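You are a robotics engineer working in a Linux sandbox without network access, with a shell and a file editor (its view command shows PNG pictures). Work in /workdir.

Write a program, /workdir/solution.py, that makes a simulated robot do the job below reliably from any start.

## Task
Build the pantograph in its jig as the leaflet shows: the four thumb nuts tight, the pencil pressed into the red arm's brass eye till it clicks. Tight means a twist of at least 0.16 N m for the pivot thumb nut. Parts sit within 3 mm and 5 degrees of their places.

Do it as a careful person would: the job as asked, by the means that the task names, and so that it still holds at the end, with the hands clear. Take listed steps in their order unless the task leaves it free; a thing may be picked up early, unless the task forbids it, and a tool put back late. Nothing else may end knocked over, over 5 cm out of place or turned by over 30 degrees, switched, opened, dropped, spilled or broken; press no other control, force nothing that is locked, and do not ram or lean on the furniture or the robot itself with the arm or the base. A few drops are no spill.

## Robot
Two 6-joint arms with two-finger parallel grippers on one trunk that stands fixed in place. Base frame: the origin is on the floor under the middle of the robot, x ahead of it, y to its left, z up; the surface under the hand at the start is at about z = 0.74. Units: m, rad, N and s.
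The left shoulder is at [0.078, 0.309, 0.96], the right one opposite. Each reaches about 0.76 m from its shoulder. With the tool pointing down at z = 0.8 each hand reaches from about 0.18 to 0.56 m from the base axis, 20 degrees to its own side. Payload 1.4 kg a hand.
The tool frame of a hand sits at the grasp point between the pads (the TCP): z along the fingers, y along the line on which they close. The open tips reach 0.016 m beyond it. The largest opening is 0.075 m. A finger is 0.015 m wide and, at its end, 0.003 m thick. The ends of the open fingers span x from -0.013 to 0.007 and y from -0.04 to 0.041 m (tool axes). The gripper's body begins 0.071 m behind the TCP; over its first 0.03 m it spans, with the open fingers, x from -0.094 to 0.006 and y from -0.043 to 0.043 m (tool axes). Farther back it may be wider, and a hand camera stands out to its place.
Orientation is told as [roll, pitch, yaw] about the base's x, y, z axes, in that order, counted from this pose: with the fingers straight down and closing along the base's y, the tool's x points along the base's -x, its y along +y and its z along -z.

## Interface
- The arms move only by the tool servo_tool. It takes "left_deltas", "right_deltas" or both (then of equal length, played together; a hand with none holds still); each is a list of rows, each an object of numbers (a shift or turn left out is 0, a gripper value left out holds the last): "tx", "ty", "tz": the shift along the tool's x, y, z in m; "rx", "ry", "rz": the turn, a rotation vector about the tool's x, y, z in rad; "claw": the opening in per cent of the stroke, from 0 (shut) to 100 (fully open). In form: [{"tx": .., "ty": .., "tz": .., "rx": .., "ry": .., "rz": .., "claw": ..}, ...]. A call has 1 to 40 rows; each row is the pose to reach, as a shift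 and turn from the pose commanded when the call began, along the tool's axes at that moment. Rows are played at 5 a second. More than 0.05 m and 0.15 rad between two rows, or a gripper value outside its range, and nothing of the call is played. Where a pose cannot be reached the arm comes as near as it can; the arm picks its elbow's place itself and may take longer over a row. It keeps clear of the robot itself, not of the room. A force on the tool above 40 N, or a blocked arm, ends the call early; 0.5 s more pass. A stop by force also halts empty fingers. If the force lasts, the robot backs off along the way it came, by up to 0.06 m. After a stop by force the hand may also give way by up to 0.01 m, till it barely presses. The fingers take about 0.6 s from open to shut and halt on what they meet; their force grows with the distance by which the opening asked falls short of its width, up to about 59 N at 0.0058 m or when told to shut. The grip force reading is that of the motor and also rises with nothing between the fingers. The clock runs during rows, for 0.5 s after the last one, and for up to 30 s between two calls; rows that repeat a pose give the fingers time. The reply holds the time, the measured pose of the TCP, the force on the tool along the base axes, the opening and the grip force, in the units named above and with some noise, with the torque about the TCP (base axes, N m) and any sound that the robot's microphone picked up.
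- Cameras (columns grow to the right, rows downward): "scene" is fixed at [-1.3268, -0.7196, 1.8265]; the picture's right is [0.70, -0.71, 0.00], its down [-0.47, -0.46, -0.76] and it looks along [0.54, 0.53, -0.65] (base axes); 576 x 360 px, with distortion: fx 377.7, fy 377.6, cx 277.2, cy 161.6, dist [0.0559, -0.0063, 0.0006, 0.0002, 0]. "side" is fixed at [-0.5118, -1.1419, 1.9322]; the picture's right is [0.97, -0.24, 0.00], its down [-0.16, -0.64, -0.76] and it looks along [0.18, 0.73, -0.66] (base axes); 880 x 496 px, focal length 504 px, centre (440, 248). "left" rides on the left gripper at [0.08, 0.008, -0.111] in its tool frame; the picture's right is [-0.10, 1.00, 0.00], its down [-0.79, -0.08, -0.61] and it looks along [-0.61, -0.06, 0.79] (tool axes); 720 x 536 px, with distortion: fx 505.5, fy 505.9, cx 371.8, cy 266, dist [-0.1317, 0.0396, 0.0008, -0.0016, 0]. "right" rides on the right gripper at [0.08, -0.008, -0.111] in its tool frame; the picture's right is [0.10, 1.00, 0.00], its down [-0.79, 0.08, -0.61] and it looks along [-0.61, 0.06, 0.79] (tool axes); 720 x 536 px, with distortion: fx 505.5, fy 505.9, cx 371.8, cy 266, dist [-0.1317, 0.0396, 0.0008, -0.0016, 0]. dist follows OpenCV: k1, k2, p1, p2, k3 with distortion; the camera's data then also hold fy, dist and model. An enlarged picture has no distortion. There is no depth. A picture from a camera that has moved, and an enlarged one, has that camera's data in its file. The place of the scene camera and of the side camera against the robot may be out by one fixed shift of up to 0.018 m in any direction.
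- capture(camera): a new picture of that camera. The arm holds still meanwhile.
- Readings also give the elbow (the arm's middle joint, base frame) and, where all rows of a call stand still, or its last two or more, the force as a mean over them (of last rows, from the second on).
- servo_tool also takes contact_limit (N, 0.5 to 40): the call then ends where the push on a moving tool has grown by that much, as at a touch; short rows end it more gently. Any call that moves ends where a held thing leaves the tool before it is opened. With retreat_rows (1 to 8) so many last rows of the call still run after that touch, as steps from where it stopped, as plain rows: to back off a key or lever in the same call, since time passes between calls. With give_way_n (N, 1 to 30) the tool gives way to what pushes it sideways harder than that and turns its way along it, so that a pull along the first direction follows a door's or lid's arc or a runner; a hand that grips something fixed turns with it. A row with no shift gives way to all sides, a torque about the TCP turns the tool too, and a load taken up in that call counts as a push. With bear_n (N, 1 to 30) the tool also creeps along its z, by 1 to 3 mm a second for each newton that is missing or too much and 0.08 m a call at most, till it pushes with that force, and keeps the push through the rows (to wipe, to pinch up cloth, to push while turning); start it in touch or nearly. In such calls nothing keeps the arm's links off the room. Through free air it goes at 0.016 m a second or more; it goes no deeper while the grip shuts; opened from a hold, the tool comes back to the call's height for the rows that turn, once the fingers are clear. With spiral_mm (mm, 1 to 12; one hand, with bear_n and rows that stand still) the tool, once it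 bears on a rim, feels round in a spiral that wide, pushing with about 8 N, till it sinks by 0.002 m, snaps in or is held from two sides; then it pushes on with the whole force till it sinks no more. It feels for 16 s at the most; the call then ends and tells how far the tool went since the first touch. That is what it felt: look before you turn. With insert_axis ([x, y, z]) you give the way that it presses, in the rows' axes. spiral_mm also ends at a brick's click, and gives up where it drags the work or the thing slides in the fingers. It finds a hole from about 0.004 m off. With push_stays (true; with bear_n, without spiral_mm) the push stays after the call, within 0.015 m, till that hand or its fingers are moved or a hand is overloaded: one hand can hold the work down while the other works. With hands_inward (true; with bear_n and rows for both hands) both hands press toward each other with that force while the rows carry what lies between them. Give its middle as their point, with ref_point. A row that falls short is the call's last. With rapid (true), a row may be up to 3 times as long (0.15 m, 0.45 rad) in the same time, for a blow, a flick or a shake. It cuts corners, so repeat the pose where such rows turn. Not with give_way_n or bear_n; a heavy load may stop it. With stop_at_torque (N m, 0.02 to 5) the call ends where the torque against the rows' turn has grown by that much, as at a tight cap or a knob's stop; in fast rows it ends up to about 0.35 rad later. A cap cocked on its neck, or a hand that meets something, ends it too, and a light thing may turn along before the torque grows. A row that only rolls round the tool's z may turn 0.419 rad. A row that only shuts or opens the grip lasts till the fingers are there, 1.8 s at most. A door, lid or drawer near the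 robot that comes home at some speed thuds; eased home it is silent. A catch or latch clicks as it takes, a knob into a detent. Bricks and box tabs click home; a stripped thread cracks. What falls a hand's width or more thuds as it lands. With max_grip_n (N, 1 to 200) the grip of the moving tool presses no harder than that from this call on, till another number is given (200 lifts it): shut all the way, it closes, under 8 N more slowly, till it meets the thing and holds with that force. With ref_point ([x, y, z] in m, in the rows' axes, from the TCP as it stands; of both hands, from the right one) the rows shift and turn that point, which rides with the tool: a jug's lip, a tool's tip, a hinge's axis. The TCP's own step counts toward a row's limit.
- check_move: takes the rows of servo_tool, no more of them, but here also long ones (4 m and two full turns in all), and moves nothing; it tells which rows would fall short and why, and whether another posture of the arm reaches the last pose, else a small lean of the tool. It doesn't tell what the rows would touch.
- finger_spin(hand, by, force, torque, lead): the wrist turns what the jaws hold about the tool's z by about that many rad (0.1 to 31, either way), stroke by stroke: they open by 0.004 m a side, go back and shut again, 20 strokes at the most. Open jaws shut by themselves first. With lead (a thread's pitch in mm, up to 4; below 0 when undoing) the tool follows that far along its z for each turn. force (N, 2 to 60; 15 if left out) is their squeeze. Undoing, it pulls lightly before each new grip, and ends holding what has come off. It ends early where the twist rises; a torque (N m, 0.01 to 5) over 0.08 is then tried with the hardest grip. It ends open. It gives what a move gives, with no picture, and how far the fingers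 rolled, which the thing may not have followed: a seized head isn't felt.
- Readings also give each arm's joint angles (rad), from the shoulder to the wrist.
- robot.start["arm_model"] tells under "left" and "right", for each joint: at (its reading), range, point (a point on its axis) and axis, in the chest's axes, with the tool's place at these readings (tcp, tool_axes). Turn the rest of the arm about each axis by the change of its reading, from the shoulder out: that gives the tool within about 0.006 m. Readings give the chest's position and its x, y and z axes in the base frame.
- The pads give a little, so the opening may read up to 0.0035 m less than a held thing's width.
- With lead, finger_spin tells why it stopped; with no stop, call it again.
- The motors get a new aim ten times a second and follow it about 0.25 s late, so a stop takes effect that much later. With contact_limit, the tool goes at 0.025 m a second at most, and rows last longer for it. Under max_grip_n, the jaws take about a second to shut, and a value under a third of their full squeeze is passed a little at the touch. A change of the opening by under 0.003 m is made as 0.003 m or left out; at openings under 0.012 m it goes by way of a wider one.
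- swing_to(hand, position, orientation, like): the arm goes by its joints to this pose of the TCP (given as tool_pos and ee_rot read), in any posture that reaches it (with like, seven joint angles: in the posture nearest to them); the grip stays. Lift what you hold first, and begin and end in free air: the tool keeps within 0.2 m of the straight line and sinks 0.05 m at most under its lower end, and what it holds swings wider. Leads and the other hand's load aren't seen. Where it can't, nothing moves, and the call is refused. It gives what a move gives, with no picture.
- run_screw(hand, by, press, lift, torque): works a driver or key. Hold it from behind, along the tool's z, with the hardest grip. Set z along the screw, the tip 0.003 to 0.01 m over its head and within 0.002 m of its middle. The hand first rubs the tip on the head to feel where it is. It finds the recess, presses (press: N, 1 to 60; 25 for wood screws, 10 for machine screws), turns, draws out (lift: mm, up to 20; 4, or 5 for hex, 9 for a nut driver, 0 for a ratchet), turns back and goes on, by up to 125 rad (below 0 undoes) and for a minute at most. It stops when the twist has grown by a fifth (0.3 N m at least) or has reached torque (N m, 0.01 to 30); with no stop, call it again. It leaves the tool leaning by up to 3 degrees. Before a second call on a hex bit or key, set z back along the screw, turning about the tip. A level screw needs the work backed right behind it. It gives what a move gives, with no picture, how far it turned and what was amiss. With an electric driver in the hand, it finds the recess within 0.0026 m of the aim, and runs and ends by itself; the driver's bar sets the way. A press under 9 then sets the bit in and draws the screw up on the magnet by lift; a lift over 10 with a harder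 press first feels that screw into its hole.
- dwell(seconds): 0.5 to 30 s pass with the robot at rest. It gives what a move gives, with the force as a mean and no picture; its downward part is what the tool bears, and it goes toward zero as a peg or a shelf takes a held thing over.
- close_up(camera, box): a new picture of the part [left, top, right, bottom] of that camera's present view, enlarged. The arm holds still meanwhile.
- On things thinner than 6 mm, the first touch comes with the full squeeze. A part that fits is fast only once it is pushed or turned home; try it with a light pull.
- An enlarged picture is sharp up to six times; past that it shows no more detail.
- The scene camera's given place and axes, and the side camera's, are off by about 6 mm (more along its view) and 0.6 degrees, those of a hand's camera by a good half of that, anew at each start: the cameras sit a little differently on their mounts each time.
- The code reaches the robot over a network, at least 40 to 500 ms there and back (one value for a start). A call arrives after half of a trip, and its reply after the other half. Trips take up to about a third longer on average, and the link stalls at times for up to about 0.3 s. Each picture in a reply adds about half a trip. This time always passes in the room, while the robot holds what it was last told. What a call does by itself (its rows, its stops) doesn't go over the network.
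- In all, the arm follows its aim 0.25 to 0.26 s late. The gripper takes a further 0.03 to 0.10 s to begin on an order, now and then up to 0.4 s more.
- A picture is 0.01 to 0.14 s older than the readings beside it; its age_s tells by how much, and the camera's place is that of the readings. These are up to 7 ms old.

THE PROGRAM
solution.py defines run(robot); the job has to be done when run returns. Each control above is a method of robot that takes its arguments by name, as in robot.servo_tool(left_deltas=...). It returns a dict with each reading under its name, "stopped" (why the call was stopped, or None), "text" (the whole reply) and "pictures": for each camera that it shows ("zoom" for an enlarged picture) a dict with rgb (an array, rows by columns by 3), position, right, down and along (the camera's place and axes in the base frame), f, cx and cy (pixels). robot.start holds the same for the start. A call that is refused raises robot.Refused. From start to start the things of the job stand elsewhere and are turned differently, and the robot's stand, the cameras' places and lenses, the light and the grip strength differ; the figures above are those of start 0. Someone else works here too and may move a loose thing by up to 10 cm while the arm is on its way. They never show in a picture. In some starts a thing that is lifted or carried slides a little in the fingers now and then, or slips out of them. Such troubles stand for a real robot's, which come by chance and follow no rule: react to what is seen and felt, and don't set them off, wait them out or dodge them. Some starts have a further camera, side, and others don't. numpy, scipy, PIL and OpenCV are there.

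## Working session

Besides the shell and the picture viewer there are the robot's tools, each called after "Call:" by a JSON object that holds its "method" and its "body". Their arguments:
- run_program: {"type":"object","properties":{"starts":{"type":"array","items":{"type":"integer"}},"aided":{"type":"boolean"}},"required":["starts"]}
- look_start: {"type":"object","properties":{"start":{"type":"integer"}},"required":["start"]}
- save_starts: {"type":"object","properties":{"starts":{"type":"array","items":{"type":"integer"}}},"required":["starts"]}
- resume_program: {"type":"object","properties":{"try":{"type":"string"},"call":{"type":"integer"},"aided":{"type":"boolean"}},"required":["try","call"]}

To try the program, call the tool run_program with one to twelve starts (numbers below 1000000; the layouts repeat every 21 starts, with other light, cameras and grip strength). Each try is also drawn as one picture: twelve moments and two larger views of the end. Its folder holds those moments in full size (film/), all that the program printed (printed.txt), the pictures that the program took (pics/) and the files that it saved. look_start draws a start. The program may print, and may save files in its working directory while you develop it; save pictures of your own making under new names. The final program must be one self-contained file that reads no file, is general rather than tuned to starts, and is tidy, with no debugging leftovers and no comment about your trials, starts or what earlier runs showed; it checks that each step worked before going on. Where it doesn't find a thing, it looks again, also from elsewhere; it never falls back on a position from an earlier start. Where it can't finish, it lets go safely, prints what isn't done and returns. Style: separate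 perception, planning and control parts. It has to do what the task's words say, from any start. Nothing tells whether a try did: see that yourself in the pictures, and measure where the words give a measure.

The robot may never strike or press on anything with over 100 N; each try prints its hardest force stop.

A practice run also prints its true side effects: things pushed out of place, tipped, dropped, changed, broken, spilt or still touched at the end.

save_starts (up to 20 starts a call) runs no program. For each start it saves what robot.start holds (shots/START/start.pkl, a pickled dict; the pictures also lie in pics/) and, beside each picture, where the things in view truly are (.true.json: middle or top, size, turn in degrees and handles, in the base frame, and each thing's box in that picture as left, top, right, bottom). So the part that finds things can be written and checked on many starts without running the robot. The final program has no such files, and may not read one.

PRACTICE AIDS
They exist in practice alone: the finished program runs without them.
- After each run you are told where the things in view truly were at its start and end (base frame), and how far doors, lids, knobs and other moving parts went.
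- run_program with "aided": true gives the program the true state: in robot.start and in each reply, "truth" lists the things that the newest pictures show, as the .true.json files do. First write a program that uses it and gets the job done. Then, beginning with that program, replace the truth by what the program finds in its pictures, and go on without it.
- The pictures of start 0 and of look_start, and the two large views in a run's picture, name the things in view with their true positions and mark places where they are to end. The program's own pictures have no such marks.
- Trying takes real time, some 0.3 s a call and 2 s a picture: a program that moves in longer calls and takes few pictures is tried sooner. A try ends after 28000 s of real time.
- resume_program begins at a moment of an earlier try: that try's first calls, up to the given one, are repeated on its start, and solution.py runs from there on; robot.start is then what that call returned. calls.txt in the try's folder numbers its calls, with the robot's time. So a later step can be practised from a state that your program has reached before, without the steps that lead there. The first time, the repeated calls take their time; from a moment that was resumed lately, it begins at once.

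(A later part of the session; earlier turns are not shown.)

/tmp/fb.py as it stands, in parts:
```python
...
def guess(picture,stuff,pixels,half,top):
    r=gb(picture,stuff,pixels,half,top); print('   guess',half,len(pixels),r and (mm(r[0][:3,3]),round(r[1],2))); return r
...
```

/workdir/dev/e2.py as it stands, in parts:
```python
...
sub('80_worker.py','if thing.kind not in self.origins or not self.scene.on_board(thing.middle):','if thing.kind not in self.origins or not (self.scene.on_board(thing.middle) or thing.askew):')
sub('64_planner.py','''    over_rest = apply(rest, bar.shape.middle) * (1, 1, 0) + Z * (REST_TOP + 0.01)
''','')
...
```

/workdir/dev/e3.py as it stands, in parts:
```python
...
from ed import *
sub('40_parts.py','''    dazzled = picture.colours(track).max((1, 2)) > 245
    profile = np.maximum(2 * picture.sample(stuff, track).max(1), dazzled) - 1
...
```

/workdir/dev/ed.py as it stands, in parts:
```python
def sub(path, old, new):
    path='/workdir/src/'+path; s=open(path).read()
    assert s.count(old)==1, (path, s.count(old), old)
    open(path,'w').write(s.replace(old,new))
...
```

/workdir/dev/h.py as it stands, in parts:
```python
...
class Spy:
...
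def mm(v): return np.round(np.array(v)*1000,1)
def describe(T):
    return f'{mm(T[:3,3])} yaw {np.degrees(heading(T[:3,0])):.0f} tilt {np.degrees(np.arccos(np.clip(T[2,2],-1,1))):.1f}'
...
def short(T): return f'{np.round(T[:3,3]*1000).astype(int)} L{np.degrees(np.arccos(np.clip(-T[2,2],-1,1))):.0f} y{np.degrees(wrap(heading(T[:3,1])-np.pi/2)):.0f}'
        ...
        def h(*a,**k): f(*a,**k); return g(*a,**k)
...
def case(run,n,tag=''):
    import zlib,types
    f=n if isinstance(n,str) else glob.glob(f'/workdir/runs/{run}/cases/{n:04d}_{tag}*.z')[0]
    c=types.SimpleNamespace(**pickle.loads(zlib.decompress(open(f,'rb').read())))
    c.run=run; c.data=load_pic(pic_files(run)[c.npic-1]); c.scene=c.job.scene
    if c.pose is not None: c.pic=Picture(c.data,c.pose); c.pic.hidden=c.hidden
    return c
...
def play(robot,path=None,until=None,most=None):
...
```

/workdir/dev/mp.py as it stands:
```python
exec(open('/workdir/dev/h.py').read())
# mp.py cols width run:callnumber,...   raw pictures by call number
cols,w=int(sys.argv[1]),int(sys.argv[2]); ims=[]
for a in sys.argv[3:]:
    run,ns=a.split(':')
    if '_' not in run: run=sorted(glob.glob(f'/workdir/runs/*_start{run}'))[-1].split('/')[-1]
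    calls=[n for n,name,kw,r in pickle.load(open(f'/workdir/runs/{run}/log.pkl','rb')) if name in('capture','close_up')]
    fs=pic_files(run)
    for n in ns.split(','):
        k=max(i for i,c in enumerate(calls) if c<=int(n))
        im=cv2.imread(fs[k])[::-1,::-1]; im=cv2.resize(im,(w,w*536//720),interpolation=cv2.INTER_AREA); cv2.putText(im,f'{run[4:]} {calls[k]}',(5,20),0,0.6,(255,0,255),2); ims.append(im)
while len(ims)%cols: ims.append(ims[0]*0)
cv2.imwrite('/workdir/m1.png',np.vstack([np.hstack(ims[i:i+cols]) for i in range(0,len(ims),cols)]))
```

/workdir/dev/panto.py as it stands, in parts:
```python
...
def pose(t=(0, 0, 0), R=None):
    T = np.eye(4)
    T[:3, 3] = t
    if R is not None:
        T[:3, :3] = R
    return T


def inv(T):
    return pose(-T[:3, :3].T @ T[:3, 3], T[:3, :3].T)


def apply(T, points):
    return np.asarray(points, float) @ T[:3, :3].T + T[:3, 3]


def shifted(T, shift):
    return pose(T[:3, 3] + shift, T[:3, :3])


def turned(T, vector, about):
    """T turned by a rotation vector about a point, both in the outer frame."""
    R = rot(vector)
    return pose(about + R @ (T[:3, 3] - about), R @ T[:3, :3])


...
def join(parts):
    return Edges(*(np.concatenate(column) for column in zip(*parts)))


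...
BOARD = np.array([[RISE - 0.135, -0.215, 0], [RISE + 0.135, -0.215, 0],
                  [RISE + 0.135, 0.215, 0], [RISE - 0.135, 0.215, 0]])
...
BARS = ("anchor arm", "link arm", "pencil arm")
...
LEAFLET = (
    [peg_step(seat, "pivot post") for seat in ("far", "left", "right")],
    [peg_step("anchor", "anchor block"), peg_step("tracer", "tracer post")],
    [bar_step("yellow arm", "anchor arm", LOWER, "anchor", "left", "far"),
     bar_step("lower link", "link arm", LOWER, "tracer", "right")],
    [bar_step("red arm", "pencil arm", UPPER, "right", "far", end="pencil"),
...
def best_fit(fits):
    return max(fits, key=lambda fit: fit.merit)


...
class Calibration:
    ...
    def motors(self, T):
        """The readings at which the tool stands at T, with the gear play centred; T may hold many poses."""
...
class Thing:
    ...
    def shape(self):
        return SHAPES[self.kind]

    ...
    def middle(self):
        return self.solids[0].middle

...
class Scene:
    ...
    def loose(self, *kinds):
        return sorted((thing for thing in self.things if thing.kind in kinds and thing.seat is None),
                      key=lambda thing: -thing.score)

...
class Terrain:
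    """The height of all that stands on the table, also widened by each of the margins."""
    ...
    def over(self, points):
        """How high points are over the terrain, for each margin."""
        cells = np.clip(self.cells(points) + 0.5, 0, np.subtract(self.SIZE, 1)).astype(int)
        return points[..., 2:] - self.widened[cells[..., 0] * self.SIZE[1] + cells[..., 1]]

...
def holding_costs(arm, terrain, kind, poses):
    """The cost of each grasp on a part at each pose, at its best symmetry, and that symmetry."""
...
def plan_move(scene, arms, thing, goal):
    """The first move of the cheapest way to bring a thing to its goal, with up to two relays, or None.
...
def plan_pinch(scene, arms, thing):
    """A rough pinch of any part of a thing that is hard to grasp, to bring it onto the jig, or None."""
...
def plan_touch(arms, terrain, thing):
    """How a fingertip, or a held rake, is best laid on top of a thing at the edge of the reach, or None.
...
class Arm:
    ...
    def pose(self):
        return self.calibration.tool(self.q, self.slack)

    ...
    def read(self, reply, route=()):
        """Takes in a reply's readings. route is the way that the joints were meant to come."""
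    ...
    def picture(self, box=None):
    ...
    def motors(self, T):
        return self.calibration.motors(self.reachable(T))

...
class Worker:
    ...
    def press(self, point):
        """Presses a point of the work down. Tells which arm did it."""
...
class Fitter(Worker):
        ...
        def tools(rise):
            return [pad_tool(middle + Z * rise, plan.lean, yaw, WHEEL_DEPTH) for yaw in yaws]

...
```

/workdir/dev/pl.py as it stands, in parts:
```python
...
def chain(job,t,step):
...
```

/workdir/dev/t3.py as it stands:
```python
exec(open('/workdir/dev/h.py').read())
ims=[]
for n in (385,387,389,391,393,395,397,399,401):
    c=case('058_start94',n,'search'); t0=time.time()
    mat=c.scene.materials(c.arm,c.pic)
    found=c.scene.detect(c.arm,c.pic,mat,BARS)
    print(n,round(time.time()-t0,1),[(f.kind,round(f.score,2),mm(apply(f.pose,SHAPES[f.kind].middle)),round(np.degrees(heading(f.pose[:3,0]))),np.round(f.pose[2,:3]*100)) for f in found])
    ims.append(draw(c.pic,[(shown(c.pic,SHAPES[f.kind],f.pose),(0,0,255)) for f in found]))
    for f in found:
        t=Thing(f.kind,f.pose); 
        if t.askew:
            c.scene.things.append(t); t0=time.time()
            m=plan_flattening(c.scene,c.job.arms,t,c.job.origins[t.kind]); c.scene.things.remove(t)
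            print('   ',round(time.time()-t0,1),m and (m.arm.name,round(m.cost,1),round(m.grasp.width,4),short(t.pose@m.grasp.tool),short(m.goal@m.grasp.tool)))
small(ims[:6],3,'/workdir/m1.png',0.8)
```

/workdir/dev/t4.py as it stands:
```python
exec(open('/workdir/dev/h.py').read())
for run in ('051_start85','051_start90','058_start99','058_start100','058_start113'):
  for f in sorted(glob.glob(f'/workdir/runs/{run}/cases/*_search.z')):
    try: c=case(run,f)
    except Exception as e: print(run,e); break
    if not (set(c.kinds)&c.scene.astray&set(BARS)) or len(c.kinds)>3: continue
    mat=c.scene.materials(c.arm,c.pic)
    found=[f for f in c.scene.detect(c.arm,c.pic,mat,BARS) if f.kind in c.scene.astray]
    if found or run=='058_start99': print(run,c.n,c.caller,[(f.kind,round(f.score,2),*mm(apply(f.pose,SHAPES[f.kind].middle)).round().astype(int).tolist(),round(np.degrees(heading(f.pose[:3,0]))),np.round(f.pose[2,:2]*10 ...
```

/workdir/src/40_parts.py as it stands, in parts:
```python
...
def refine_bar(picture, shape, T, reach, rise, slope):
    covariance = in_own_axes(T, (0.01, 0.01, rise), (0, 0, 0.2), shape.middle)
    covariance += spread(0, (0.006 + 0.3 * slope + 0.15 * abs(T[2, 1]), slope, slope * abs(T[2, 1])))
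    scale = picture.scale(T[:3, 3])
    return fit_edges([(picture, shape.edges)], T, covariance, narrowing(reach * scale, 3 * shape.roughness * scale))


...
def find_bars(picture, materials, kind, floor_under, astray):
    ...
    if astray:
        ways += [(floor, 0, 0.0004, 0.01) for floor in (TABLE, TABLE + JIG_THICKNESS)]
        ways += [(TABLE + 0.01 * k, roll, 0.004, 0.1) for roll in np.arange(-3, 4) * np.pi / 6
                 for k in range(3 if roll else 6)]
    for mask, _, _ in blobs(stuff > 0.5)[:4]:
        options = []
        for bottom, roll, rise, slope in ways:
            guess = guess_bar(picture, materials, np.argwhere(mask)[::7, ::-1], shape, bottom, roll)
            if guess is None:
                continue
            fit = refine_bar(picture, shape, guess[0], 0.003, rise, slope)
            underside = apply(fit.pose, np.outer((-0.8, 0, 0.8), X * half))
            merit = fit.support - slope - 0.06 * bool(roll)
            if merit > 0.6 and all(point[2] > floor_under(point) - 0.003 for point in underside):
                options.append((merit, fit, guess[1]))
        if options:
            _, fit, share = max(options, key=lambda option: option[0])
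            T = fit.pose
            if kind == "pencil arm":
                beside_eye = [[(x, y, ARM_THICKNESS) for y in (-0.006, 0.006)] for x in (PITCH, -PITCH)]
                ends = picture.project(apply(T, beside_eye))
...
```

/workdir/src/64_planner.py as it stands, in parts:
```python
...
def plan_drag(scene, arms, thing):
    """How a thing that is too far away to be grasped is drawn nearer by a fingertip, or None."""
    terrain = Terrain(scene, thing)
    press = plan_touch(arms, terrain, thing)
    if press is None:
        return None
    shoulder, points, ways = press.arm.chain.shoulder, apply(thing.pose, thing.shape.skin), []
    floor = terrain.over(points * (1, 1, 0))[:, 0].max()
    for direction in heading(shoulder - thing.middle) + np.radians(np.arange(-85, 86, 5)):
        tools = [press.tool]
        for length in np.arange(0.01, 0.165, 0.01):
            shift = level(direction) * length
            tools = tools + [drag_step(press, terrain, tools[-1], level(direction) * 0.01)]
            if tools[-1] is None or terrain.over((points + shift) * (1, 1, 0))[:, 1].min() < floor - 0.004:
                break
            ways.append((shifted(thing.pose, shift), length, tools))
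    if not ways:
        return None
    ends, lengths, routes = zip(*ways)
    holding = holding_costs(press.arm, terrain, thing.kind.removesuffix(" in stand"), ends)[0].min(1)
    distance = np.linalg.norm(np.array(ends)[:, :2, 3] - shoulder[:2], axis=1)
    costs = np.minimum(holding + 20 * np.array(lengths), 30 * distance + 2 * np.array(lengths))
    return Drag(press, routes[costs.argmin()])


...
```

View /workdir/m1.png

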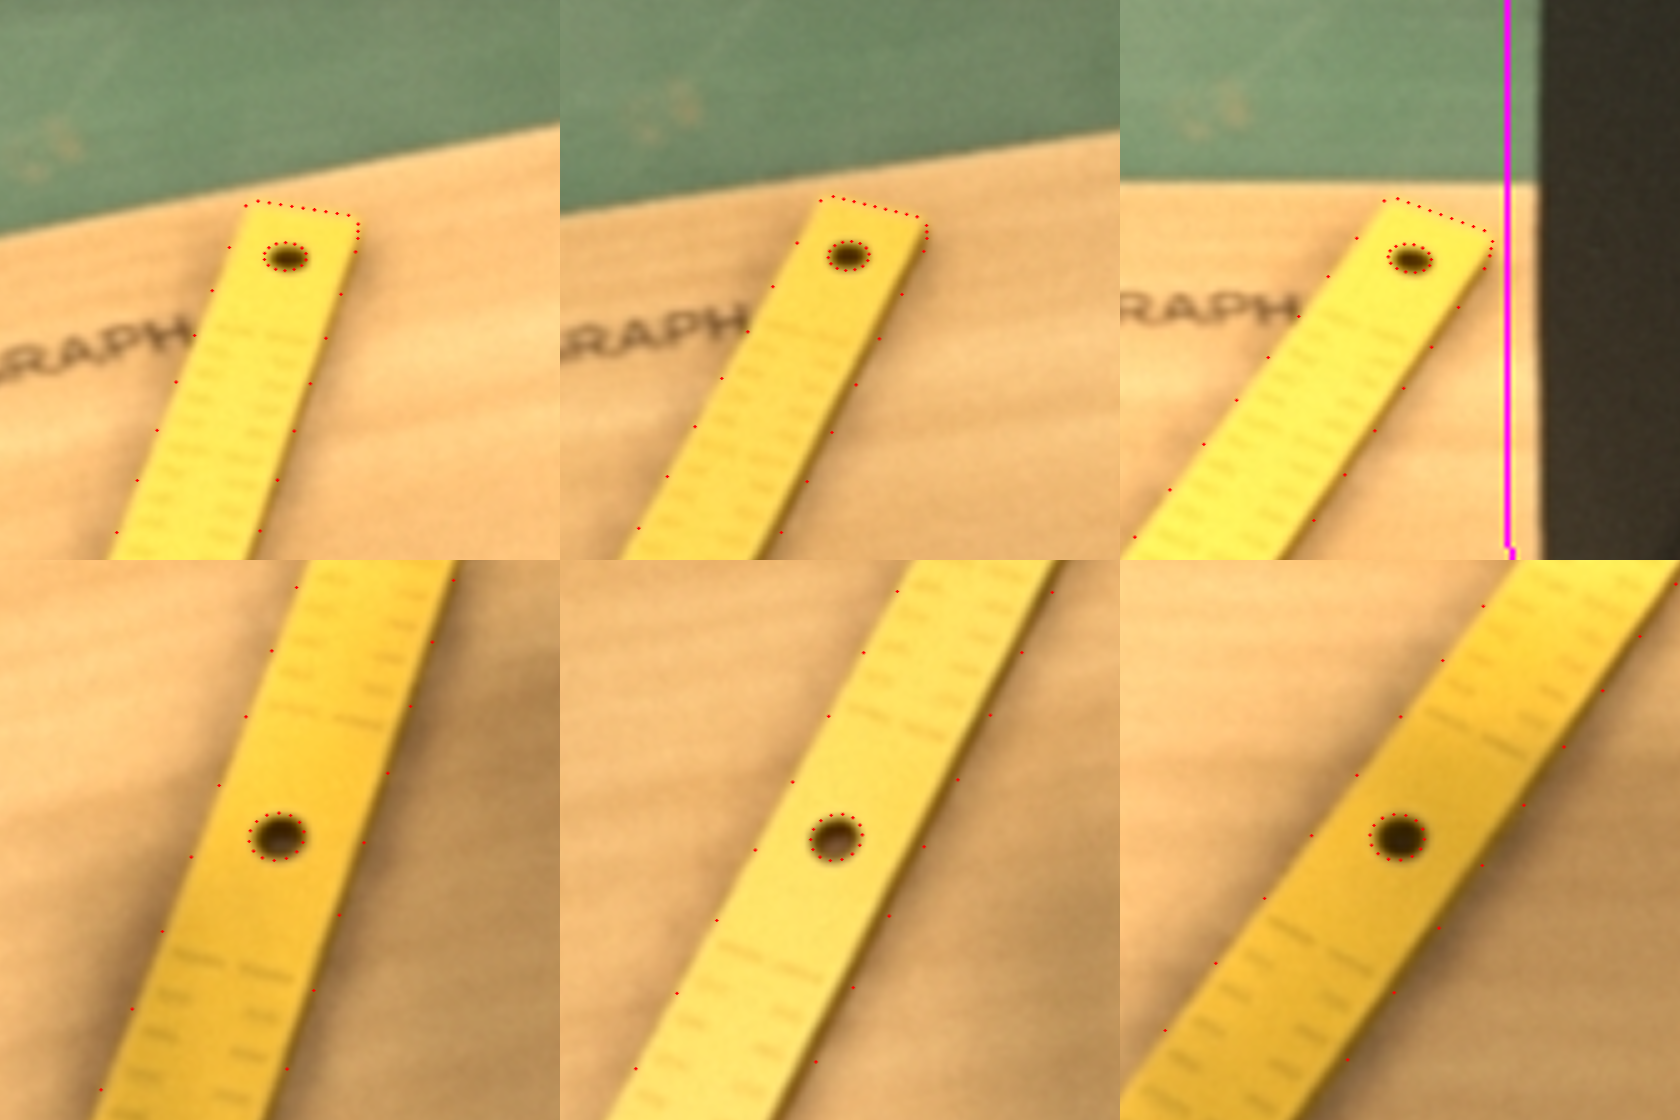

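```bash
cd /workdir; cat > dev/e4.py <<'E'
import sys; sys.path.insert(0,'/workdir/dev')
from ed import *
sub('40_parts.py','''            if guess is None:
                continue
            fit = refine_bar(picture, shape, guess[0], 0.003, rise, slope)
''','''            if guess is None or apply(inv(guess[0]), picture.eye)[2] < 0:
                continue
            fit = best_fit(refine_bar(picture, shape, guess[0] @ pose(X * slide), 0.003, rise, slope)
                           for slide in (0, -0.004, 0.004))
''')
sub('40_parts.py','0.06 * bool(roll)','0.1 * bool(roll)')
E
python dev/e4.py; python dev/build.py; time python dev/t4.py | cut -c1-200 | sed 's/np.float64//g' | grep -v "survey \[\]"; python dev/t3.py | grep -v "^   "
```

```text
051_start85 317 seek [('pencil arm', (0.77), 434, 418, 763, 166, [1, 0])]
051_start85 319 inspect [('pencil arm', 0.79, 434, 418, 759, 166, [0, 0])]
051_start85 335 inspect [('pencil arm', 0.91, 405, 61, 763, 160, [0, 0])]
051_start85 373 seek [('link arm', 0.96, 433, 455, 754, -179, [-2, 1])]
051_start85 375 inspect [('link arm', 0.96, 435, 454, 751, -179, [-5, 3])]
051_start90 406 seek [('link arm', 0.9, 554, 359, 759, -172, [1, 0])]
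051_start90 408 inspect [('link arm', 0.89, 554, 359, 759, -172, [1, 0])]
058_start99 258 seek [('anchor arm', 0.73, 555, 285, 763, 146, [1, 0])]
058_start99 260 seek [('anchor arm', 0.78, 555, 285, 763, 146, [1, 0])]
058_start99 262 seek [('anchor arm', (0.78), 554, 285, 763, 146, [0, 0])]
058_start99 275 seek [('anchor arm', 0.84, 555, 285, 763, 146, [1, 0])]
058_start99 277 seek []
058_start99 279 seek [('anchor arm', (0.56), 554, 285, 763, 146, [0, 0])]
058_start99 281 inspect [('anchor arm', (0.79), 554, 285, 763, 146, [0, 0])]
058_start99 283 inspect [('anchor arm', (0.77), 556, 285, 761, 146, [0, 1])]
058_start99 285 seek [('anchor arm', 0.82, 555, 285, 761, 146, [0, 1])]
058_start99 287 seek []
058_start99 289 seek [('anchor arm', (0.76), 554, 285, 763, 146, [1, 0])]
058_start99 291 seek [('anchor arm', (0.8), 554, 285, 763, 146, [0, 0])]
058_start99 293 seek [('anchor arm', 0.75, 554, 286, 763, 146, [0, 0])]
058_start99 295 seek [('anchor arm', (0.72), 554, 285, 763, 146, [0, 0])]
058_start99 311 survey [('anchor arm', (0.63), 554, 286, 763, 146, [0, 0])]
058_start99 315 survey [('anchor arm', (0.7), 556, 286, 763, 146, [0, 0])]
058_start99 317 inspect [('anchor arm', 0.85, 554, 285, 763, 146, [0, -2])]
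058_start99 319 inspect [('anchor arm', (0.77), 554, 285, 763, 146, [0, 0])]
058_start99 321 seek [('anchor arm', 0.8, 555, 285, 761, 146, [-1, 0])]
058_start99 323 seek []
058_start99 325 seek [('anchor arm', (0.79), 554, 285, 763, 146, [1, 0])]
058_start99 327 seek [('anchor arm', (0.73), 554, 285, 763, 146, [0, 0])]
058_start99 329 seek [('anchor arm', 0.78, 554, 285, 763, 146, [0, 0])]
058_start99 331 seek [('anchor arm', (0.72), 554, 285, 763, 146, [0, 0])]
058_start99 341 survey [('anchor arm', (0.7), 555, 286, 763, 145, [0, 0])]
058_start99 345 inspect [('anchor arm', 0.77, 554, 285, 763, 146, [0, 0])]
058_start99 347 seek []
058_start99 349 seek []
058_start99 351 seek [('anchor arm', (0.76), 554, 285, 763, 146, [0, 0])]
058_start99 353 seek [('anchor arm', 0.76, 554, 285, 763, 146, [0, 0])]
058_start99 355 seek [('anchor arm', 0.8, 554, 286, 763, 146, [0, 0])]
058_start99 357 seek [('anchor arm', (0.72), 554, 285, 763, 146, [0, 0])]
058_start99 365 survey [('anchor arm', (0.65), 1081, 888, 743, -113, [0, 0])]
058_start99 367 survey [('anchor arm', (0.71), 554, 286, 763, 146, [0, 0])]
058_start99 371 inspect [('anchor arm', (0.88), 554, 285, 763, 146, [0, 0])]
058_start99 373 inspect [('anchor arm', 0.77, 556, 285, 761, 146, [0, 0])]
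058_start99 375 seek [('anchor arm', 0.72, 534, 293, 778, 145, [-4, 0])]
058_start99 377 seek []
058_start99 379 seek [('anchor arm', (0.78), 554, 285, 763, 146, [0, 0])]
058_start99 381 seek [('anchor arm', (0.78), 554, 285, 763, 146, [0, 0])]
058_start99 383 seek [('anchor arm', 0.78, 554, 286, 763, 146, [0, 0])]
058_start99 385 seek [('anchor arm', (0.71), 554, 285, 763, 146, [0, 0])]
058_start99 395 survey [('anchor arm', (0.49), 614, 245, 763, 145, [0, 0])]
058_start99 397 survey [('anchor arm', (0.47), 551, 284, 763, 151, [0, 0])]
058_start99 401 survey [('anchor arm', (0.57), 547, 280, 769, 148, [2, 2])]
058_start99 403 inspect []
058_start99 405 inspect [('anchor arm', 0.89, 554, 285, 763, 146, [0, 0])]
058_start99 407 seek [('anchor arm', 0.76, 555, 285, 761, 146, [0, 0])]
058_start99 409 seek []
058_start99 411 seek [('anchor arm', (0.76), 554, 285, 763, 146, [0, 0])]
058_start99 413 seek [('anchor arm', (0.81), 554, 285, 763, 146, [0, 0])]
058_start99 415 seek [('anchor arm', 0.83, 554, 286, 763, 146, [0, 0])]
058_start99 417 seek [('anchor arm', (0.73), 554, 285, 763, 146, [0, 0])]
058_start99 433 survey [('anchor arm', (0.66), 557, 286, 762, 145, [1, 0])]
058_start99 435 inspect [('anchor arm', (0.77), 555, 285, 763, 146, [0, 0])]
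058_start99 450 inspect []
058_start99 487 inspect [('anchor arm', 0.87, 554, 285, 763, 146, [0, 0])]
058_start99 489 seek [('anchor arm', 0.82, 555, 285, 761, 146, [0, 0])]
058_start99 491 seek []
058_start99 493 seek [('anchor arm', 0.85, 554, 285, 763, 146, [0, 0])]
058_start99 495 seek [('anchor arm', 0.86, 554, 285, 763, 146, [0, 0])]
058_start99 497 seek [('anchor arm', 0.78, 554, 286, 763, 146, [0, 0])]
058_start99 499 seek [('anchor arm', (0.72), 554, 285, 763, 146, [0, 0])]
058_start99 509 survey [('anchor arm', (0.64), 555, 284, 763, 145, [0, 0]), ('anchor arm', (0.73), 1282, 46, 759, 173, [1, 0])]
058_start99 513 inspect [('anchor arm', 0.66, 554, 285, 763, 146, [0, 0])]
058_start99 515 inspect [('anchor arm', 0.87, 554, 285, 763, 146, [0, 0])]
058_start99 534 seek [('anchor arm', 0.7, 555, 286, 762, 146, [-1, -1])]
058_start99 536 seek [('anchor arm', 0.83, 554, 285, 763, 146, [0, 0])]
058_start99 538 inspect [('anchor arm', 0.85, 554, 285, 763, 146, [0, 0])]
058_start99 540 inspect [('anchor arm', (0.77), 556, 286, 761, 146, [-1, 1])]
058_start99 566 inspect []
058_start99 596 inspect []
058_start100 431 inspect [('link arm', 0.94, 502, 499, 759, -151, [0, 0])]
058_start113 466 inspect [('link arm', 0.92, 514, 530, 759, 156, [0, 0])]
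385 0.1 [('link arm', 1.0, array([501.3, 277.2, 759.1]), -168, array([  2., 100.,  -7.]))]
387 0.2 [('link arm', 0.95, array([491.5, 272. , 762.1]), -167, array([   8., -100.,   -4.]))]
389 0.1 [('link arm', 1.0, array([501.3, 275.2, 746.6]), -168, array([ -1.,  99., -16.]))]
391 0.5 [('link arm', 0.84, array([501.2, 276.3, 747.5]), -168, array([  0., 100.,  -1.]))]
393 0.0 []
395 0.6 [('link arm', 0.94, array([500.1, 276.3, 748.2]), -168, array([ -0., 100.,  -3.]))]
397 0.1 []
399 0.6 [('link arm', 0.93, array([499.5, 276.5, 749.7]), -168, array([   1., -100.,   -1.]))]
401 0.0 []
real	0m51.580s
user	0m51.565s
sys	0m0.351s
```

```bash
cd /workdir; cat > solution.py <<'E'
exec(open('/workdir/dev/h.py').read())
def run(robot): play(robot,'/workdir/runs/058_start111/ck_213.pkl',until='right',most=5)
E
sed -n 30,52p runs/058_start98/printed.txt | cut -c1-260
```

```text
[145 269s]   work [ 97.8 -81.4  -9.2] tilt 0.1 [-2.8, 2.4, 7.4] 
[148 272s]   seated pivot post 0.94 52 [ 0.2  0.4 -0.2]
[ck 148 call 148 t=272]
[148 272s] STEP anchor
[152 287s]   nofix
[152 287s]  pick anchor block 0.8 right final 4.0 0.032  [ 633 -348  774] L50 y-44 -> [389 259 779] L50 y89 
[155 298s]   nofix
[155 298s]   measure anchor block 0.9 121 [ 0.2 -3.6 -1.8] [ 636.3 -355.4  737.8] yaw 46 tilt 0.7
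[167 314s]   hold 0.78 120 [3.  0.4 0.9] [-0.1 -0.3 -0.2] 0.0311
[170 316s]   hold 0.79 120 [3.  0.4 0.7] [-0.2  0.3 -0.3] 0.0311
[175 325s]   work [-21.5 163.7  -7.6] tilt 1.4 [-3.7, -5.1, 6.9] 
anchor: the right arm was stopped: stopped in row 9 (right hand): the arm was blocked; the commanded pose is now the measured one
[177 329s] REGROUP [('right', 'anchor block', 0.0311)]
anchor: the right arm was stopped: stopped in row 5 (right hand): the arm was blocked; the commanded pose is now the measured one
[179 332s] REGROUP [('right', 'anchor block', 0.0311)]
tracer: the right arm was stopped: stopped in row 5 (right hand): the arm was blocked; the commanded pose is now the measured one
[181 335s] REGROUP [('right', 'anchor block', 0.0311)]
tracer: the right arm was stopped: stopped in row 5 (right hand): the arm was blocked; the commanded pose is now the measured one
[183 338s] REGROUP [('right', 'anchor block', 0.0311)]
[187 346s]   hold 0.93 120 [ 3.2  0.4 -0. ] [-0.3  0.3 -0.4] 0.0311
[188 349s]   work [27.2 76.6 25.4] tilt 1.8 [0.2, -0.4, -0.4] 
[ck 190 call 190 t=352]
[190 352s] STEP anchor
```

Call:
{"method": "resume_program", "body": {"try": "058_start111", "call": 213}}

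```text
start 111: the program ran to its end; ended at 812 s after 122 calls; force stops 0; side effects: none; picture: runs/060_start111/film.png
truly, at the start (base frame, m): pivot post middle [0.704, -0.07, 0.767], turned -96.0 degrees; tracer post middle [0.626, -0.207, 0.749], turned 74.0 degrees; pivot post middle [0.739, -0.038, 0.749], turned 62.0 degrees; pivot post middle [0.424, -0.248, 0.767], turned -113.0 degrees; anchor block middle [0.737, -0.339, 0.763], turned 158.0 degrees; anchor arm middle [0.555, 0.305, 0.759], turned 180.0 degrees; link arm middle [0.555, 0.345, 0.759], turned 180.0 degrees; pencil arm middle [0.555, 0.385, 0.759], turned 180.0 degrees; link arm middle [0.555, 0.425, 0.759], turned 180.0 degrees; pivot thumb nut middle [0.593, -0.384, 0.747], turned -19.0 degrees; pivot thumb nut middle [0.405, -0.427, 0.747], turned -120.0 degrees; pivot thumb nut middle [0.392, -0.191, 0.747], turned 69.0 degrees; pivot thumb nut middle [0.374, -0.308, 0.747], turned -121.0 degrees; pantograph pencil middle [0.515, -0.395, 0.783], turned -90.0 degrees; pencil stand middle [0.515, -0.395, 0.762], turned -90.0 degrees; brass thumb nut middle [0.455, 0.61, 0.747], turned -90.0 degrees
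truly, at the end (base frame, m): pivot post middle [0.55, 0.12, 0.771], turned -90.0 degrees; tracer post middle [0.626, -0.207, 0.749], turned 74.0 degrees; pivot post middle [0.694, -0.144, 0.749], turned 68.0 degrees; pivot post middle [0.657, 0.03, 0.771], turned -90.0 degrees; anchor block middle [0.734, -0.339, 0.763], turned 158.0 degrees; anchor arm middle [0.555, 0.305, 0.759], turned 180.0 degrees; link arm middle [0.555, 0.345, 0.759], turned 180.0 degrees; pencil arm middle [0.555, 0.385, 0.759], turned 180.0 degrees; link arm middle [0.555, 0.425, 0.759], turned 180.0 degrees; pivot thumb nut middle [0.593, -0.384, 0.747], turned -19.0 degrees; pivot thumb nut middle [0.405, -0.427, 0.747], turned -120.0 degrees; pivot thumb nut middle [0.392, -0.191, 0.747], turned 69.0 degrees; pivot thumb nut middle [0.374, -0.308, 0.747], turned -121.0 degrees; pantograph pencil middle [0.515, -0.395, 0.783], turned -90.0 degrees; pencil stand middle [0.515, -0.395, 0.762], turned -90.0 degrees; brass thumb nut middle [0.455, 0.61, 0.747], turned -90.0 degrees
                                                                                                                                                                                                                                                                                                                                                                                                                                                                                                                                                                                                                                                                                                                                                                                                                                                                                                                                                                                                                                                                                                                                                                                                                                                                                                                                                                         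                                                                                                                                                                                                                                                                                                                                                                                                                                                                                                                                                                                                                                                                                                                                                                                                                                                                                                                                                                       RESULT 812s {'left': 1, 'right': 5} undone ['right', 'anchor', 'tracer', 'yellow arm', 'lower link', 'red arm', 'upper link', 'far nut', 'left nut', 'right nut', 'tracer nut', 'pencil', 'far joint', 'left joint', 'right joint', 'tracer joint']
```

```bash
cd /workdir; cut -c1-200 runs/060_start111/printed.txt | head -70
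```

```text
[ck 213 call 213 t=0]
[213 0s] STEP right
[224 472s]   occupant None
[224 472s] seek [ 711.3 -167.5  748.6]
[232 493s] seek [545.2 -57.1 744. ]
[232 493s] survey
[234 514s]  inspect: not seen pivot post [ 693.2 -123.5  748.9] True
[236 535s]  pick anchor block 0.82 right RELAY 1.4 0.006  [ 743 -323  786] L55 y-4 -> [ 743 -323  786] L55 y-4 
[239 556s]   nofix
[239 556s]   measure anchor block 0.82 130 [ 2.  -0.2 -0.7] [ 750.  -323.7  739. ] yaw 72 tilt 0.5
[247 566s]   nofix
[248 566s]   hold 0.79 149 [-3.1  0.   1.1] [0.1 0.8 0.2] 0.0049
[249 569s]   work [ 296.3 -366.9    4.9] tilt 0.7 [0.3, -0.5, -0.3] 
right: the pivot post is out of reach
[251 572s] REGROUP [('right', None, 0.0179)]
[ck 252 call 252 t=574]
[252 574s] STEP right
[261 584s]   occupant None
[263 605s]  pick anchor block 0.82 right RELAY 4.3 0.006  [ 745 -322  788] L55 y-3 -> [ 745 -322  788] L55 y-3 
[267 631s]   nofix
[267 631s]   measure anchor block 0.92 110 [-1.3  0.5 -2.9] [ 749.2 -321.7  739. ] yaw 72 tilt 0.4
[273 639s]   nofix
[274 639s]   hold 0.76 149 [ 1.1 -0.1  0.5] [-0.1 -0.2  0.6] 0.0048
[275 643s]   work [ 295.8 -367.8    4.4] tilt 0.6 [0.3, 0.4, -0.7] 
right: the pivot post is out of reach
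[277 646s] REGROUP [('right', None, 0.0178)]
[ck 278 call 278 t=650]
[278 650s] STEP right
[287 662s]   occupant None
[289 683s]  pick anchor block 0.82 right RELAY 7.0 0.006  [ 745 -323  788] L55 y-3 -> [ 745 -323  788] L55 y-3 
[293 708s]   nofix
[293 708s]   measure anchor block 0.9 108 [-1.9  0.3 -3. ] [ 748.1 -322.8  738.5] yaw 72 tilt 0.4
[300 718s]   nofix
[301 718s]   hold 0.79 149 [ 1.5 -0.1  0.5] [-0.2 -0.   0. ] 0.0048
[302 720s]   work [ 293.7 -368.5    2.6] tilt 0.3 [-1.1, 0.2, 0.8] 
right: the pivot post is out of reach
[304 724s] REGROUP [('right', None, 0.0178)]
[ck 305 call 305 t=727]
[305 727s] STEP right
[314 739s]   occupant None
[316 760s]  pick anchor block 0.82 right RELAY 9.3 0.006  [ 743 -324  786] L54 y-3 -> [ 743 -324  786] L54 y-3 
[320 786s]   nofix
[320 786s]   measure anchor block 0.88 115 [-0.7  0.6 -0.8] [ 747.3 -323.4  738.9] yaw 72 tilt 0.5
[327 795s]   nofix
[328 795s]   hold 0.81 149 [-1.4  0.1 -1.3] [0.4 0.8 0.2] 0.0048
[329 799s]   work [ 293.5 -369.4    4.9] tilt 0.6 [0.7, 0.0, -0.8] 
right: the pivot post is out of reach
                                                                                                                                                                                                        
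```

```bash
cd /workdir; python dev/mp.py 2 720 060_start111:232,234,236,263; cat > dev/t6.py <<'E'
exec(open('/workdir/dev/h.py').read())
c=case('060_start111',248,'held'); S=c.scene; job=c.job; arm=c.arm
t=S.loose('pivot post')[0]; print(describe(inv(S.jig)@t.pose), mm(apply(inv(S.jig),t.middle)), np.round((inv(S.jig)@t.pose)[:3,2],2), 'edge',BOARD[2])
terrain=Terrain(S,t)
t0=time.time(); p=plan_touch([arm],terrain,t); print(time.time()-t0,p and (p.cost,short(p.tool)))
pts=apply(t.pose,t.shape.skin); print(mm(terrain.over(pts*(1,1,0)).min(0)), mm(apply(inv(S.jig),pts).min(0)))
held=arm.held; arm.held=None
t0=time.time(); p=plan_touch(job.arms,terrain,t); print(time.time()-t0,p and (p.cost,short(p.tool),p.arm.motors(p.tool)))
t0=time.time(); m=plan_move(S,job.arms,t,S.jig@LEAFLET[0][2].place); print(time.time()-t0,m and (m.cost,m.strain))
t0=time.time(); m=plan_pinch(S,job.arms,t); print(time.time()-t0,m and (m.cost,m.strain,short(t.pose@m.grasp.tool)))
E
python dev/t6.py
```

```text
[ 251.7 -146.6  -11.5] yaw -146 tilt 88.9 [ 250.7 -165.6  -11.1] [-0.1 -1.   0. ] edge [0.2 0.2 0. ]
0.45885658264160156 (np.float64(-4.1448913438440105), '[ 695 -148  797] L45 y-74')
[-760. -760. -760. -760. -760.] [ 241.  -200.6  -20.4]
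0.42223238945007324 (np.float64(-1.1759083250215527), '[ 714 -118  796] L48 y-86', array([0.2, 1.3, 0.9, 0.2, 1.8, 1.6]))
0.13080883026123047 None
13.7366783618927 (np.float64(76.47293939289), np.float64(67.47293939289), '[ 694 -128  764] L53 y27')
```

View /workdir/m1.png

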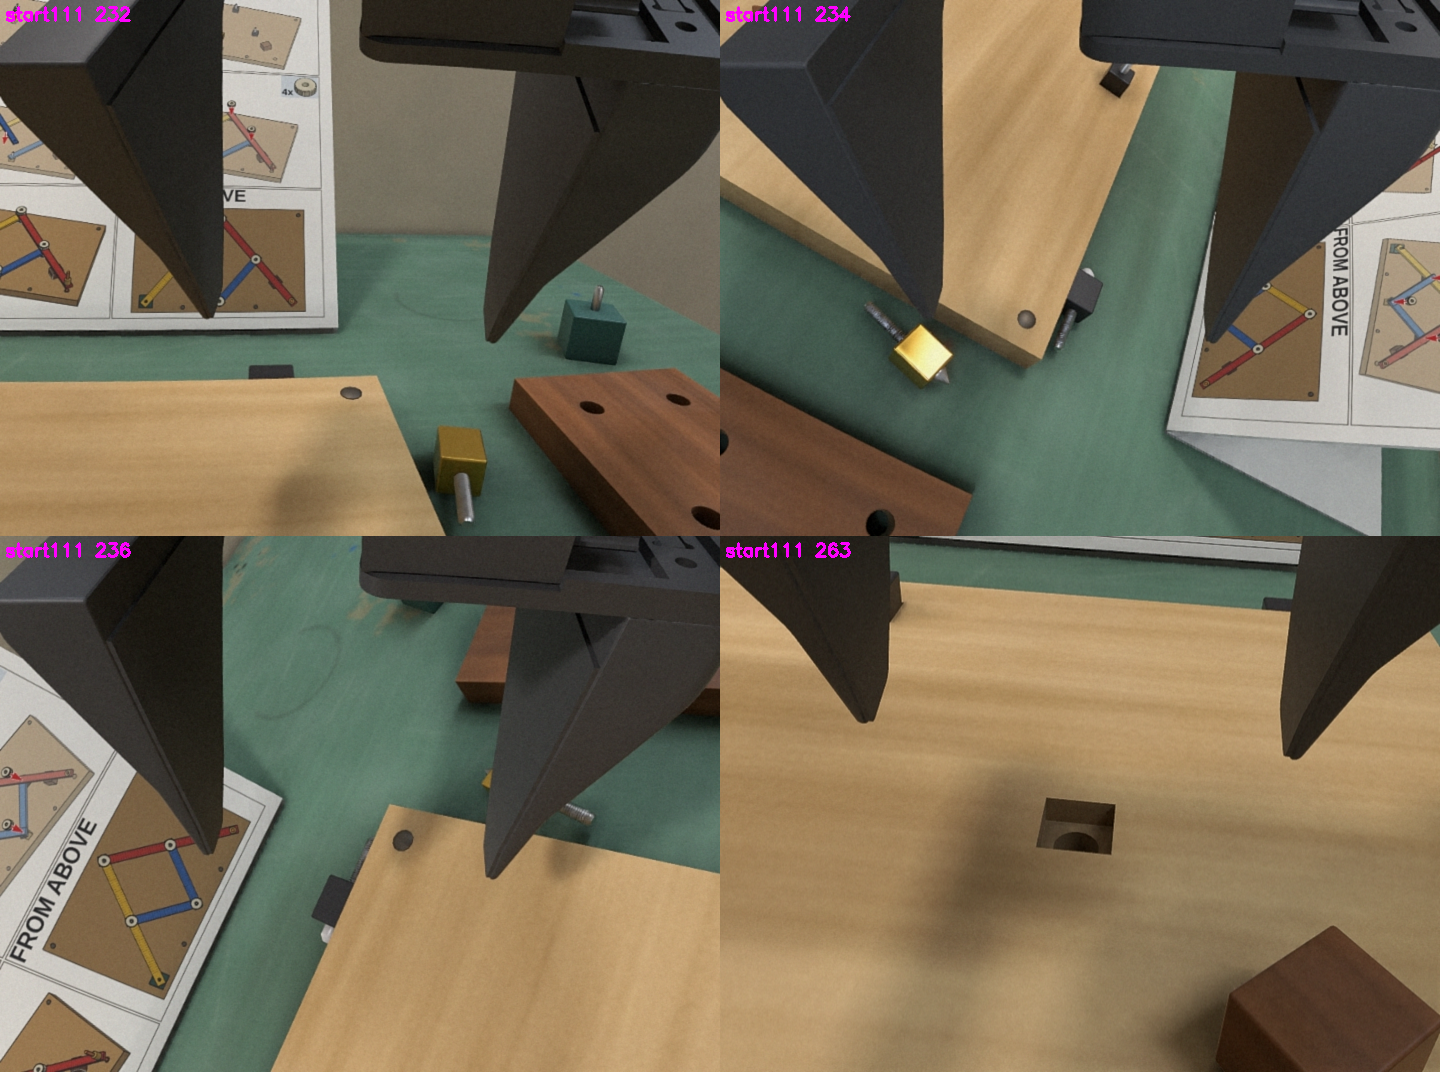

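```bash
cd /workdir; cat > dev/e5.py <<'E'
import sys; sys.path.insert(0,'/workdir/dev')
from ed import *
sub('64_planner.py','''    shoulder, points, ways = press.arm.chain.shoulder, apply(thing.pose, thing.shape.skin), []
    floor = terrain.over(points * (1, 1, 0))[:, 0].max()
''','''    shoulder, footprint, ways = press.arm.chain.shoulder, apply(thing.pose, thing.shape.skin) * (1, 1, 0), []
    floor = terrain.over(footprint)[:, 0].max() - 0.004
    untouched = footprint[terrain.over(footprint)[:, 2] > floor]
    footprint = untouched if 0 < len(untouched) and terrain.over(footprint)[:, 1].min() < floor else footprint
''')
sub('64_planner.py','terrain.over((points + shift) * (1, 1, 0))[:, 1].min() < floor - 0.004:','terrain.over(footprint + shift)[:, 1].min() < floor:')
E
python dev/e5.py; python dev/build.py; cat > dev/t6.py <<'E'
exec(open('/workdir/dev/h.py').read())
c=case('060_start111',248,'held'); S=c.scene; job=c.job; arm=c.arm
t=S.loose('pivot post')[0]
arm.held=None
t0=time.time(); d=plan_drag(S,job.arms,t); print(time.time()-t0, d and (short(d.tools[0]),short(d.tools[-1]),len(d.tools)), d.press.arm.motors(d.press.tool))
t.pose=shifted(t.pose,apply(d.tools[-1],d.press.tip)-apply(d.tools[0],d.press.tip)); print(mm(t.middle))
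m=plan_move(S,job.arms,t,S.jig@LEAFLET[0][2].place); print(m and (m.cost,m.strain,short(t.pose@m.grasp.tool)))
import cProfile
cProfile.run('m=plan_pinch(S,job.arms,t)','/tmp/p'); print(m and (m.cost,m.strain,short(t.pose@m.grasp.tool)))
import pstats; pstats.Stats('/tmp/p').sort_stats('cumtime').print_stats(10)
E
python dev/t6.py | cut -c1-160; python dev/lg2.py 058_start98 170 186 | cut -c1-260
```

```text
0.5610604286193848 ('[ 714 -118  796] L48 y-86', '[ 719 -271  795] L43 y-98', 16) [0.2 1.3 0.9 0.2 1.8 1.6]
[ 694.2 -274.   748.9]
None
(np.float64(46.84625131467771), np.float64(37.84625131467771), '[ 694 -268  761] L53 y-9')
Mon Dec 28 10:03:18 2026    /tmp/p

         990442 function calls in 16.576 seconds

   Ordered by: cumulative time
   List reduced from 182 to 10 due to restriction <10>

   ncalls  tottime  percall  cumtime  percall filename:lineno(function)
        1    0.000    0.000   16.578   16.578 {built-in method builtins.exec}
        1    0.002    0.002   16.578   16.578 <string>:1(<module>)
        1    0.181    0.181   16.576   16.576 /workdir/dev/panto.py:1753(plan_pinch)
     2272    0.031    0.000    9.928    0.004 /workdir/dev/panto.py:1650(hand_costs)
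     2242    0.081    0.000    9.176    0.004 /workdir/dev/panto.py:1488(crowding)
     6726    0.206    0.000    8.914    0.001 /workdir/dev/panto.py:1494(<genexpr>)
     6756    5.556    0.001    5.556    0.001 {built-in method numpy._core._multiarray_umath.c_einsum}
      631    0.900    0.001    5.013    0.008 /workdir/dev/panto.py:1541(pinches)
    35774    4.473    0.000    4.473    0.000 {method 'reduce' of 'numpy.ufunc' objects}


171 servo r 3 None [381.5 270.6 827.5] [ 0.96  1.08  1.09  0.02  1.1  -0.35] [0.1, 1.4, -0.8] 0.0311 
172 servo r 1 None [381.7 271.1 829.2] [ 0.96  1.08  1.09  0.02  1.11 -0.36] [-1.3, -0.6, -2.7] 0.0311 
173 servo r 1 None [381.9 271.4 829.5] [ 0.96  1.08  1.09  0.02  1.11 -0.36] [0.6, 0.9, -1.5] 0.0311 
174 servo r 1 None [382.5 271.4 829.6] [ 0.97  1.08  1.09  0.02  1.11 -0.36] [0.1, 1.1, -3.1] 0.0311 
175 servo r 23 None [377.7 269.2 813.7] [ 0.96  1.16  0.96  0.16  1.06 -0.34] [-3.7, -5.1, 6.9] 0.0311 
176 servo r 9 None [375.3 268.3 830. ] [ 0.96  1.13  0.94  0.22  1.07 -0.34] [0.2, 0.0, -1.7] 0.0311 stopped in row 9 (right hand): the arm was blocked; the commanded pose is now the measured
177 swing r 0 [] [375.7 267.4 830.4] [ 0.96  1.12  0.94  0.22  1.07 -0.34] [-2.7, -2.4, -3.0] 0.0311 
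178 servo r 5 None [375.6 267.2 854.3] [ 0.96  1.1   0.89  0.31  1.06 -0.34] [1.0, 1.0, -2.0] 0.0311 stopped in row 5 (right hand): the arm was blocked; the commanded pose is now the measured
179 swing r 0 [] [375.7 266.7 854.8] [ 0.96  1.1   0.89  0.31  1.06 -0.34] [-1.2, -2.3, -2.5] 0.0311 
180 servo r 5 None [374.6 266.4 880.2] [ 0.96  1.07  0.83  0.4   1.06 -0.34] [2.0, 2.1, -0.9] 0.0311 stopped in row 5 (right hand): the arm was blocked; the commanded pose is now the measured
181 swing r 0 [] [374.6 265.1 880.3] [ 0.96  1.07  0.84  0.39  1.06 -0.34] [-3.1, -4.1, -2.9] 0.0311 
182 servo r 5 None [373.9 264.9 903.9] [ 0.96  1.06  0.76  0.49  1.06 -0.34] [0.7, 1.7, -1.6] 0.0311 stopped in row 5 (right hand): the arm was blocked; the commanded pose is now the measured
183 swing r 0 [] [374.1 264.2 904.4] [ 0.96  1.06  0.76  0.49  1.06 -0.34] [-4.1, -3.3, -2.9] 0.0311 
184 servo r 11 None [373.5 265.4 937. ] [ 0.96  1.05  0.65  0.59  1.06 -0.34] [-4.7, -7.2, -3.2] 0.0311 
185 servo r 22 None [408.3 164.6 859.5] [ 0.88  0.72  1.61 -0.13  1.4  -0.  ] [3.0, 4.4, -3.4] 0.0311 
```

```bash
cd /workdir; cat > dev/t7.py <<'E'
exec(open('/workdir/dev/h.py').read())
c=case('060_start111',248,'held'); S=c.scene; job=c.job; arm=c.arm
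t=S.loose('pivot post')[0]; arm.troubles=[]
print([(x.kind,mm(x.middle).round().tolist()) for x in S.things if x.kind not in BARS])
anchor=arm.held; arm.held=None
terrain=Terrain(S,t)
xs=np.arange(0.74,0.58,-0.01); ys=np.arange(-0.12,-0.44,-0.01)
t0=time.time()
for x in xs:
    row=''
    for y in ys:
        p=np.array([x,y,t.middle[2]])
        poses=[shifted(turned(t.pose,Z*a,t.middle),p-t.middle) for a in np.arange(8)*np.pi/4]
        free=np.array([terrain.over(apply(T,t.shape.skin)*(1,1,0))[:,1].min()>-0.745 for T in poses])
        if not free.any(): row+=' ##'; continue
        cs=holding_costs(arm,terrain,t.kind,poses)[0].min(1)
        row+=f' {int((np.isfinite(cs)&free).sum())}'+('*' if np.isfinite(cs[0]) and free[0] else ' ')
    print(f'{x:.2f}',row)
print('    ',' '.join(f'{int(round(-y*100)):2d}' for y in ys),time.time()-t0)
E
python dev/t7.py; grep -a -E "drag|pick pivot|RESULT|^[a-z]+: " runs/05*_start90/printed.txt runs/05*_start69/printed.txt runs/05*_start48/printed.txt 2>/dev/null| sed 's/   */ /g' | cut -c1-170 | head -40
```

```text
[('tracer post', [638.0, -200.0, 749.0]), ('pivot post', [647.0, 39.0, 763.0]), ('thumb nut', [385.0, -315.0, 749.0]), ('thumb nut', [423.0, -431.0, 749.0]), ('thumb nut', [396.0, -197.0, 749.0]), ('thumb nut', [607.0, -377.0, 749.0]), ('post holder', [626.0, -298.0, 749.0]), ('pencil in stand', [530.0, -393.0, 791.0]), ('anchor block', [748.0, -322.0, 795.0]), ('pivot post', [534.0, 123.0, 763.0]), ('tracer post', [497.0, 303.0, 749.0]), ('pivot post', [693.0, -124.0, 749.0])]
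0.74  0  0  0  0  0  0  0  1  1  1  2  1  1  1  1  1  1  1  ## ## ## ## ## ## 1  1  2  2  2  2  2  2 
0.73  0  0  0  0  0  0  0  1  1  2  2  1  1  1  1  1  2  0  ## ## ## ## ## 0  1  2  2  2  2  2  2  2 
0.72  0  0  0  0  0  0  1  1  1  2  2  2  1  1  1  1  1  1  1  ## ## ## ## 0  2  2  3  3  3  3  3  3 
0.71  0  0  0  0  0  1  3  3  3  2  2  2  1  1  0  0  0  0  0  0  0  0  0  0  0  0  0  1  1  1  1  1 
0.70  0  0  0  0  0  0  1  3  3  3  2  2  0  ## ## ## ## ## ## ## ## ## ## ## 1  2  1  1  1  1  2  1 
0.69  ## ## ## ## ## ## ## 0  3  3  3  1  ## ## ## ## ## ## ## ## ## ## ## ## 0  2  3  4  4  2  2  3 
0.68  ## ## ## ## ## ## ## 0  3  3  3  1  ## ## ## ## ## ## ## ## ## ## ## ## 0  3  4  4  4  4  5  5 
0.67  ## ## ## ## ## ## ## ## 0  0  3  1  ## ## ## ## ## ## ## ## ## ## ## ## 0  3  5  5  5  5  5  6 
0.66  ## ## ## ## ## ## ## ## ## ## 0  1  ## ## ## ## ## ## ## ## ## ## ## ## 0  3  5  5  5  5  5  6 
0.65  ## ## ## ## ## ## ## ## ## ## ## 1  ## ## ## ## ## ## ## ## ## ## ## ## ## 3  5  5  6  6  6  6 
0.64  ## ## ## ## ## ## ## ## ## ## ## 2  ## ## ## ## ## ## ## ## ## ## ## ## ## 2  4  4  5  5  6  6 
0.63  ## ## ## ## ## ## ## ## ## ## ## 2  ## ## ## ## ## ## ## ## ## ## ## ## ## ## ## 2  4  5  6  6 
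0.62  ## ## ## ## ## ## ## ## ## ## 0  3  ## ## ## ## ## ## ## ## ## ## ## ## ## ## ## ## 2  5  6  6 
0.61  ## ## ## ## ## ## ## ## ## ## 3  3  ## ## ## ## ## ## ## ## ## ## ## ## ## ## ## ## ## 5  6  6 
0.60  ## ## ## ## ## ## ## ## ## 2  4  3  ## ## ## ## ## ## ## ## ## ## ## ## ## ## ## ## ## 5  6  6 
0.59  ## ## ## ## ## ## ## ## 1  4  5  4  ## ## ## ## ## ## ## ## ## ## ## ## ## ## ## ## 1  4  6  6 
0.58  ## ## ## ## ## ## ## ## 3  5  6  4  ## ## ## ## ## ## ## ## ## ## ## ## ## ## 0  1  3  4  6  6 
     12 13 14 15 16 17 18 19 20 21 22 23 24 25 26 27 28 29 30 31 32 33 34 35 36 37 38 39 40 41 42 43 7.8291847705841064
runs/051_start90/printed.txt:[38 78s] pick pivot post 0.69 left final 4.3 0.006 [ 445 -252 790] L49 y-49 -> [657 41 794] L50 y-26 
runs/051_start90/printed.txt:[65 122s] pick pivot post 0.66 right final 5.3 0.006 [711 -59 789] L57 y28 -> [545 119 793] L58 y34 
runs/051_start90/printed.txt:[90 161s] drag pivot post 0.71 right [728 -19 766] L56 y-76 -> [ 710 -156 766] L56 y-86 lying
runs/051_start90/printed.txt:[100 199s] drag pivot post 0.5 right [723 -48 767] L54 y-78 -> [ 725 -206 767] L54 y-91 lying
runs/051_start90/printed.txt:[111 246s] pick pivot post 0.75 right RELAY 12.8 0.032 rough [ 729 -190 763] L53 y9 -> False lying
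runs/051_start90/printed.txt:right: the fingers closed to 0.0000 m on the pivot post
runs/051_start90/printed.txt:[132 302s] pick pivot post 0.71 right RELAY 13.3 0.024 rough [ 713 -184 761] L47 y-24 -> False lying
runs/051_start90/printed.txt:[150 349s] pick pivot post 0.82 right RELAY 9.8 0.018 [544 29 778] L36 y40 -> [461 89 779] L35 y64 lying
runs/051_start90/printed.txt:[172 387s] pick pivot post 0.69 left final 5.9 0.006 [477 120 779] L32 y63 -> [550 -59 793] L58 y4 lying
runs/051_start90/printed.txt: RESULT 2747s {'right': 1, 'upper link': 1, 'far nut': 1, 'left nut': 6} undone ['left nut', 'pencil', 'far joint', 'left joint', 'right join
```

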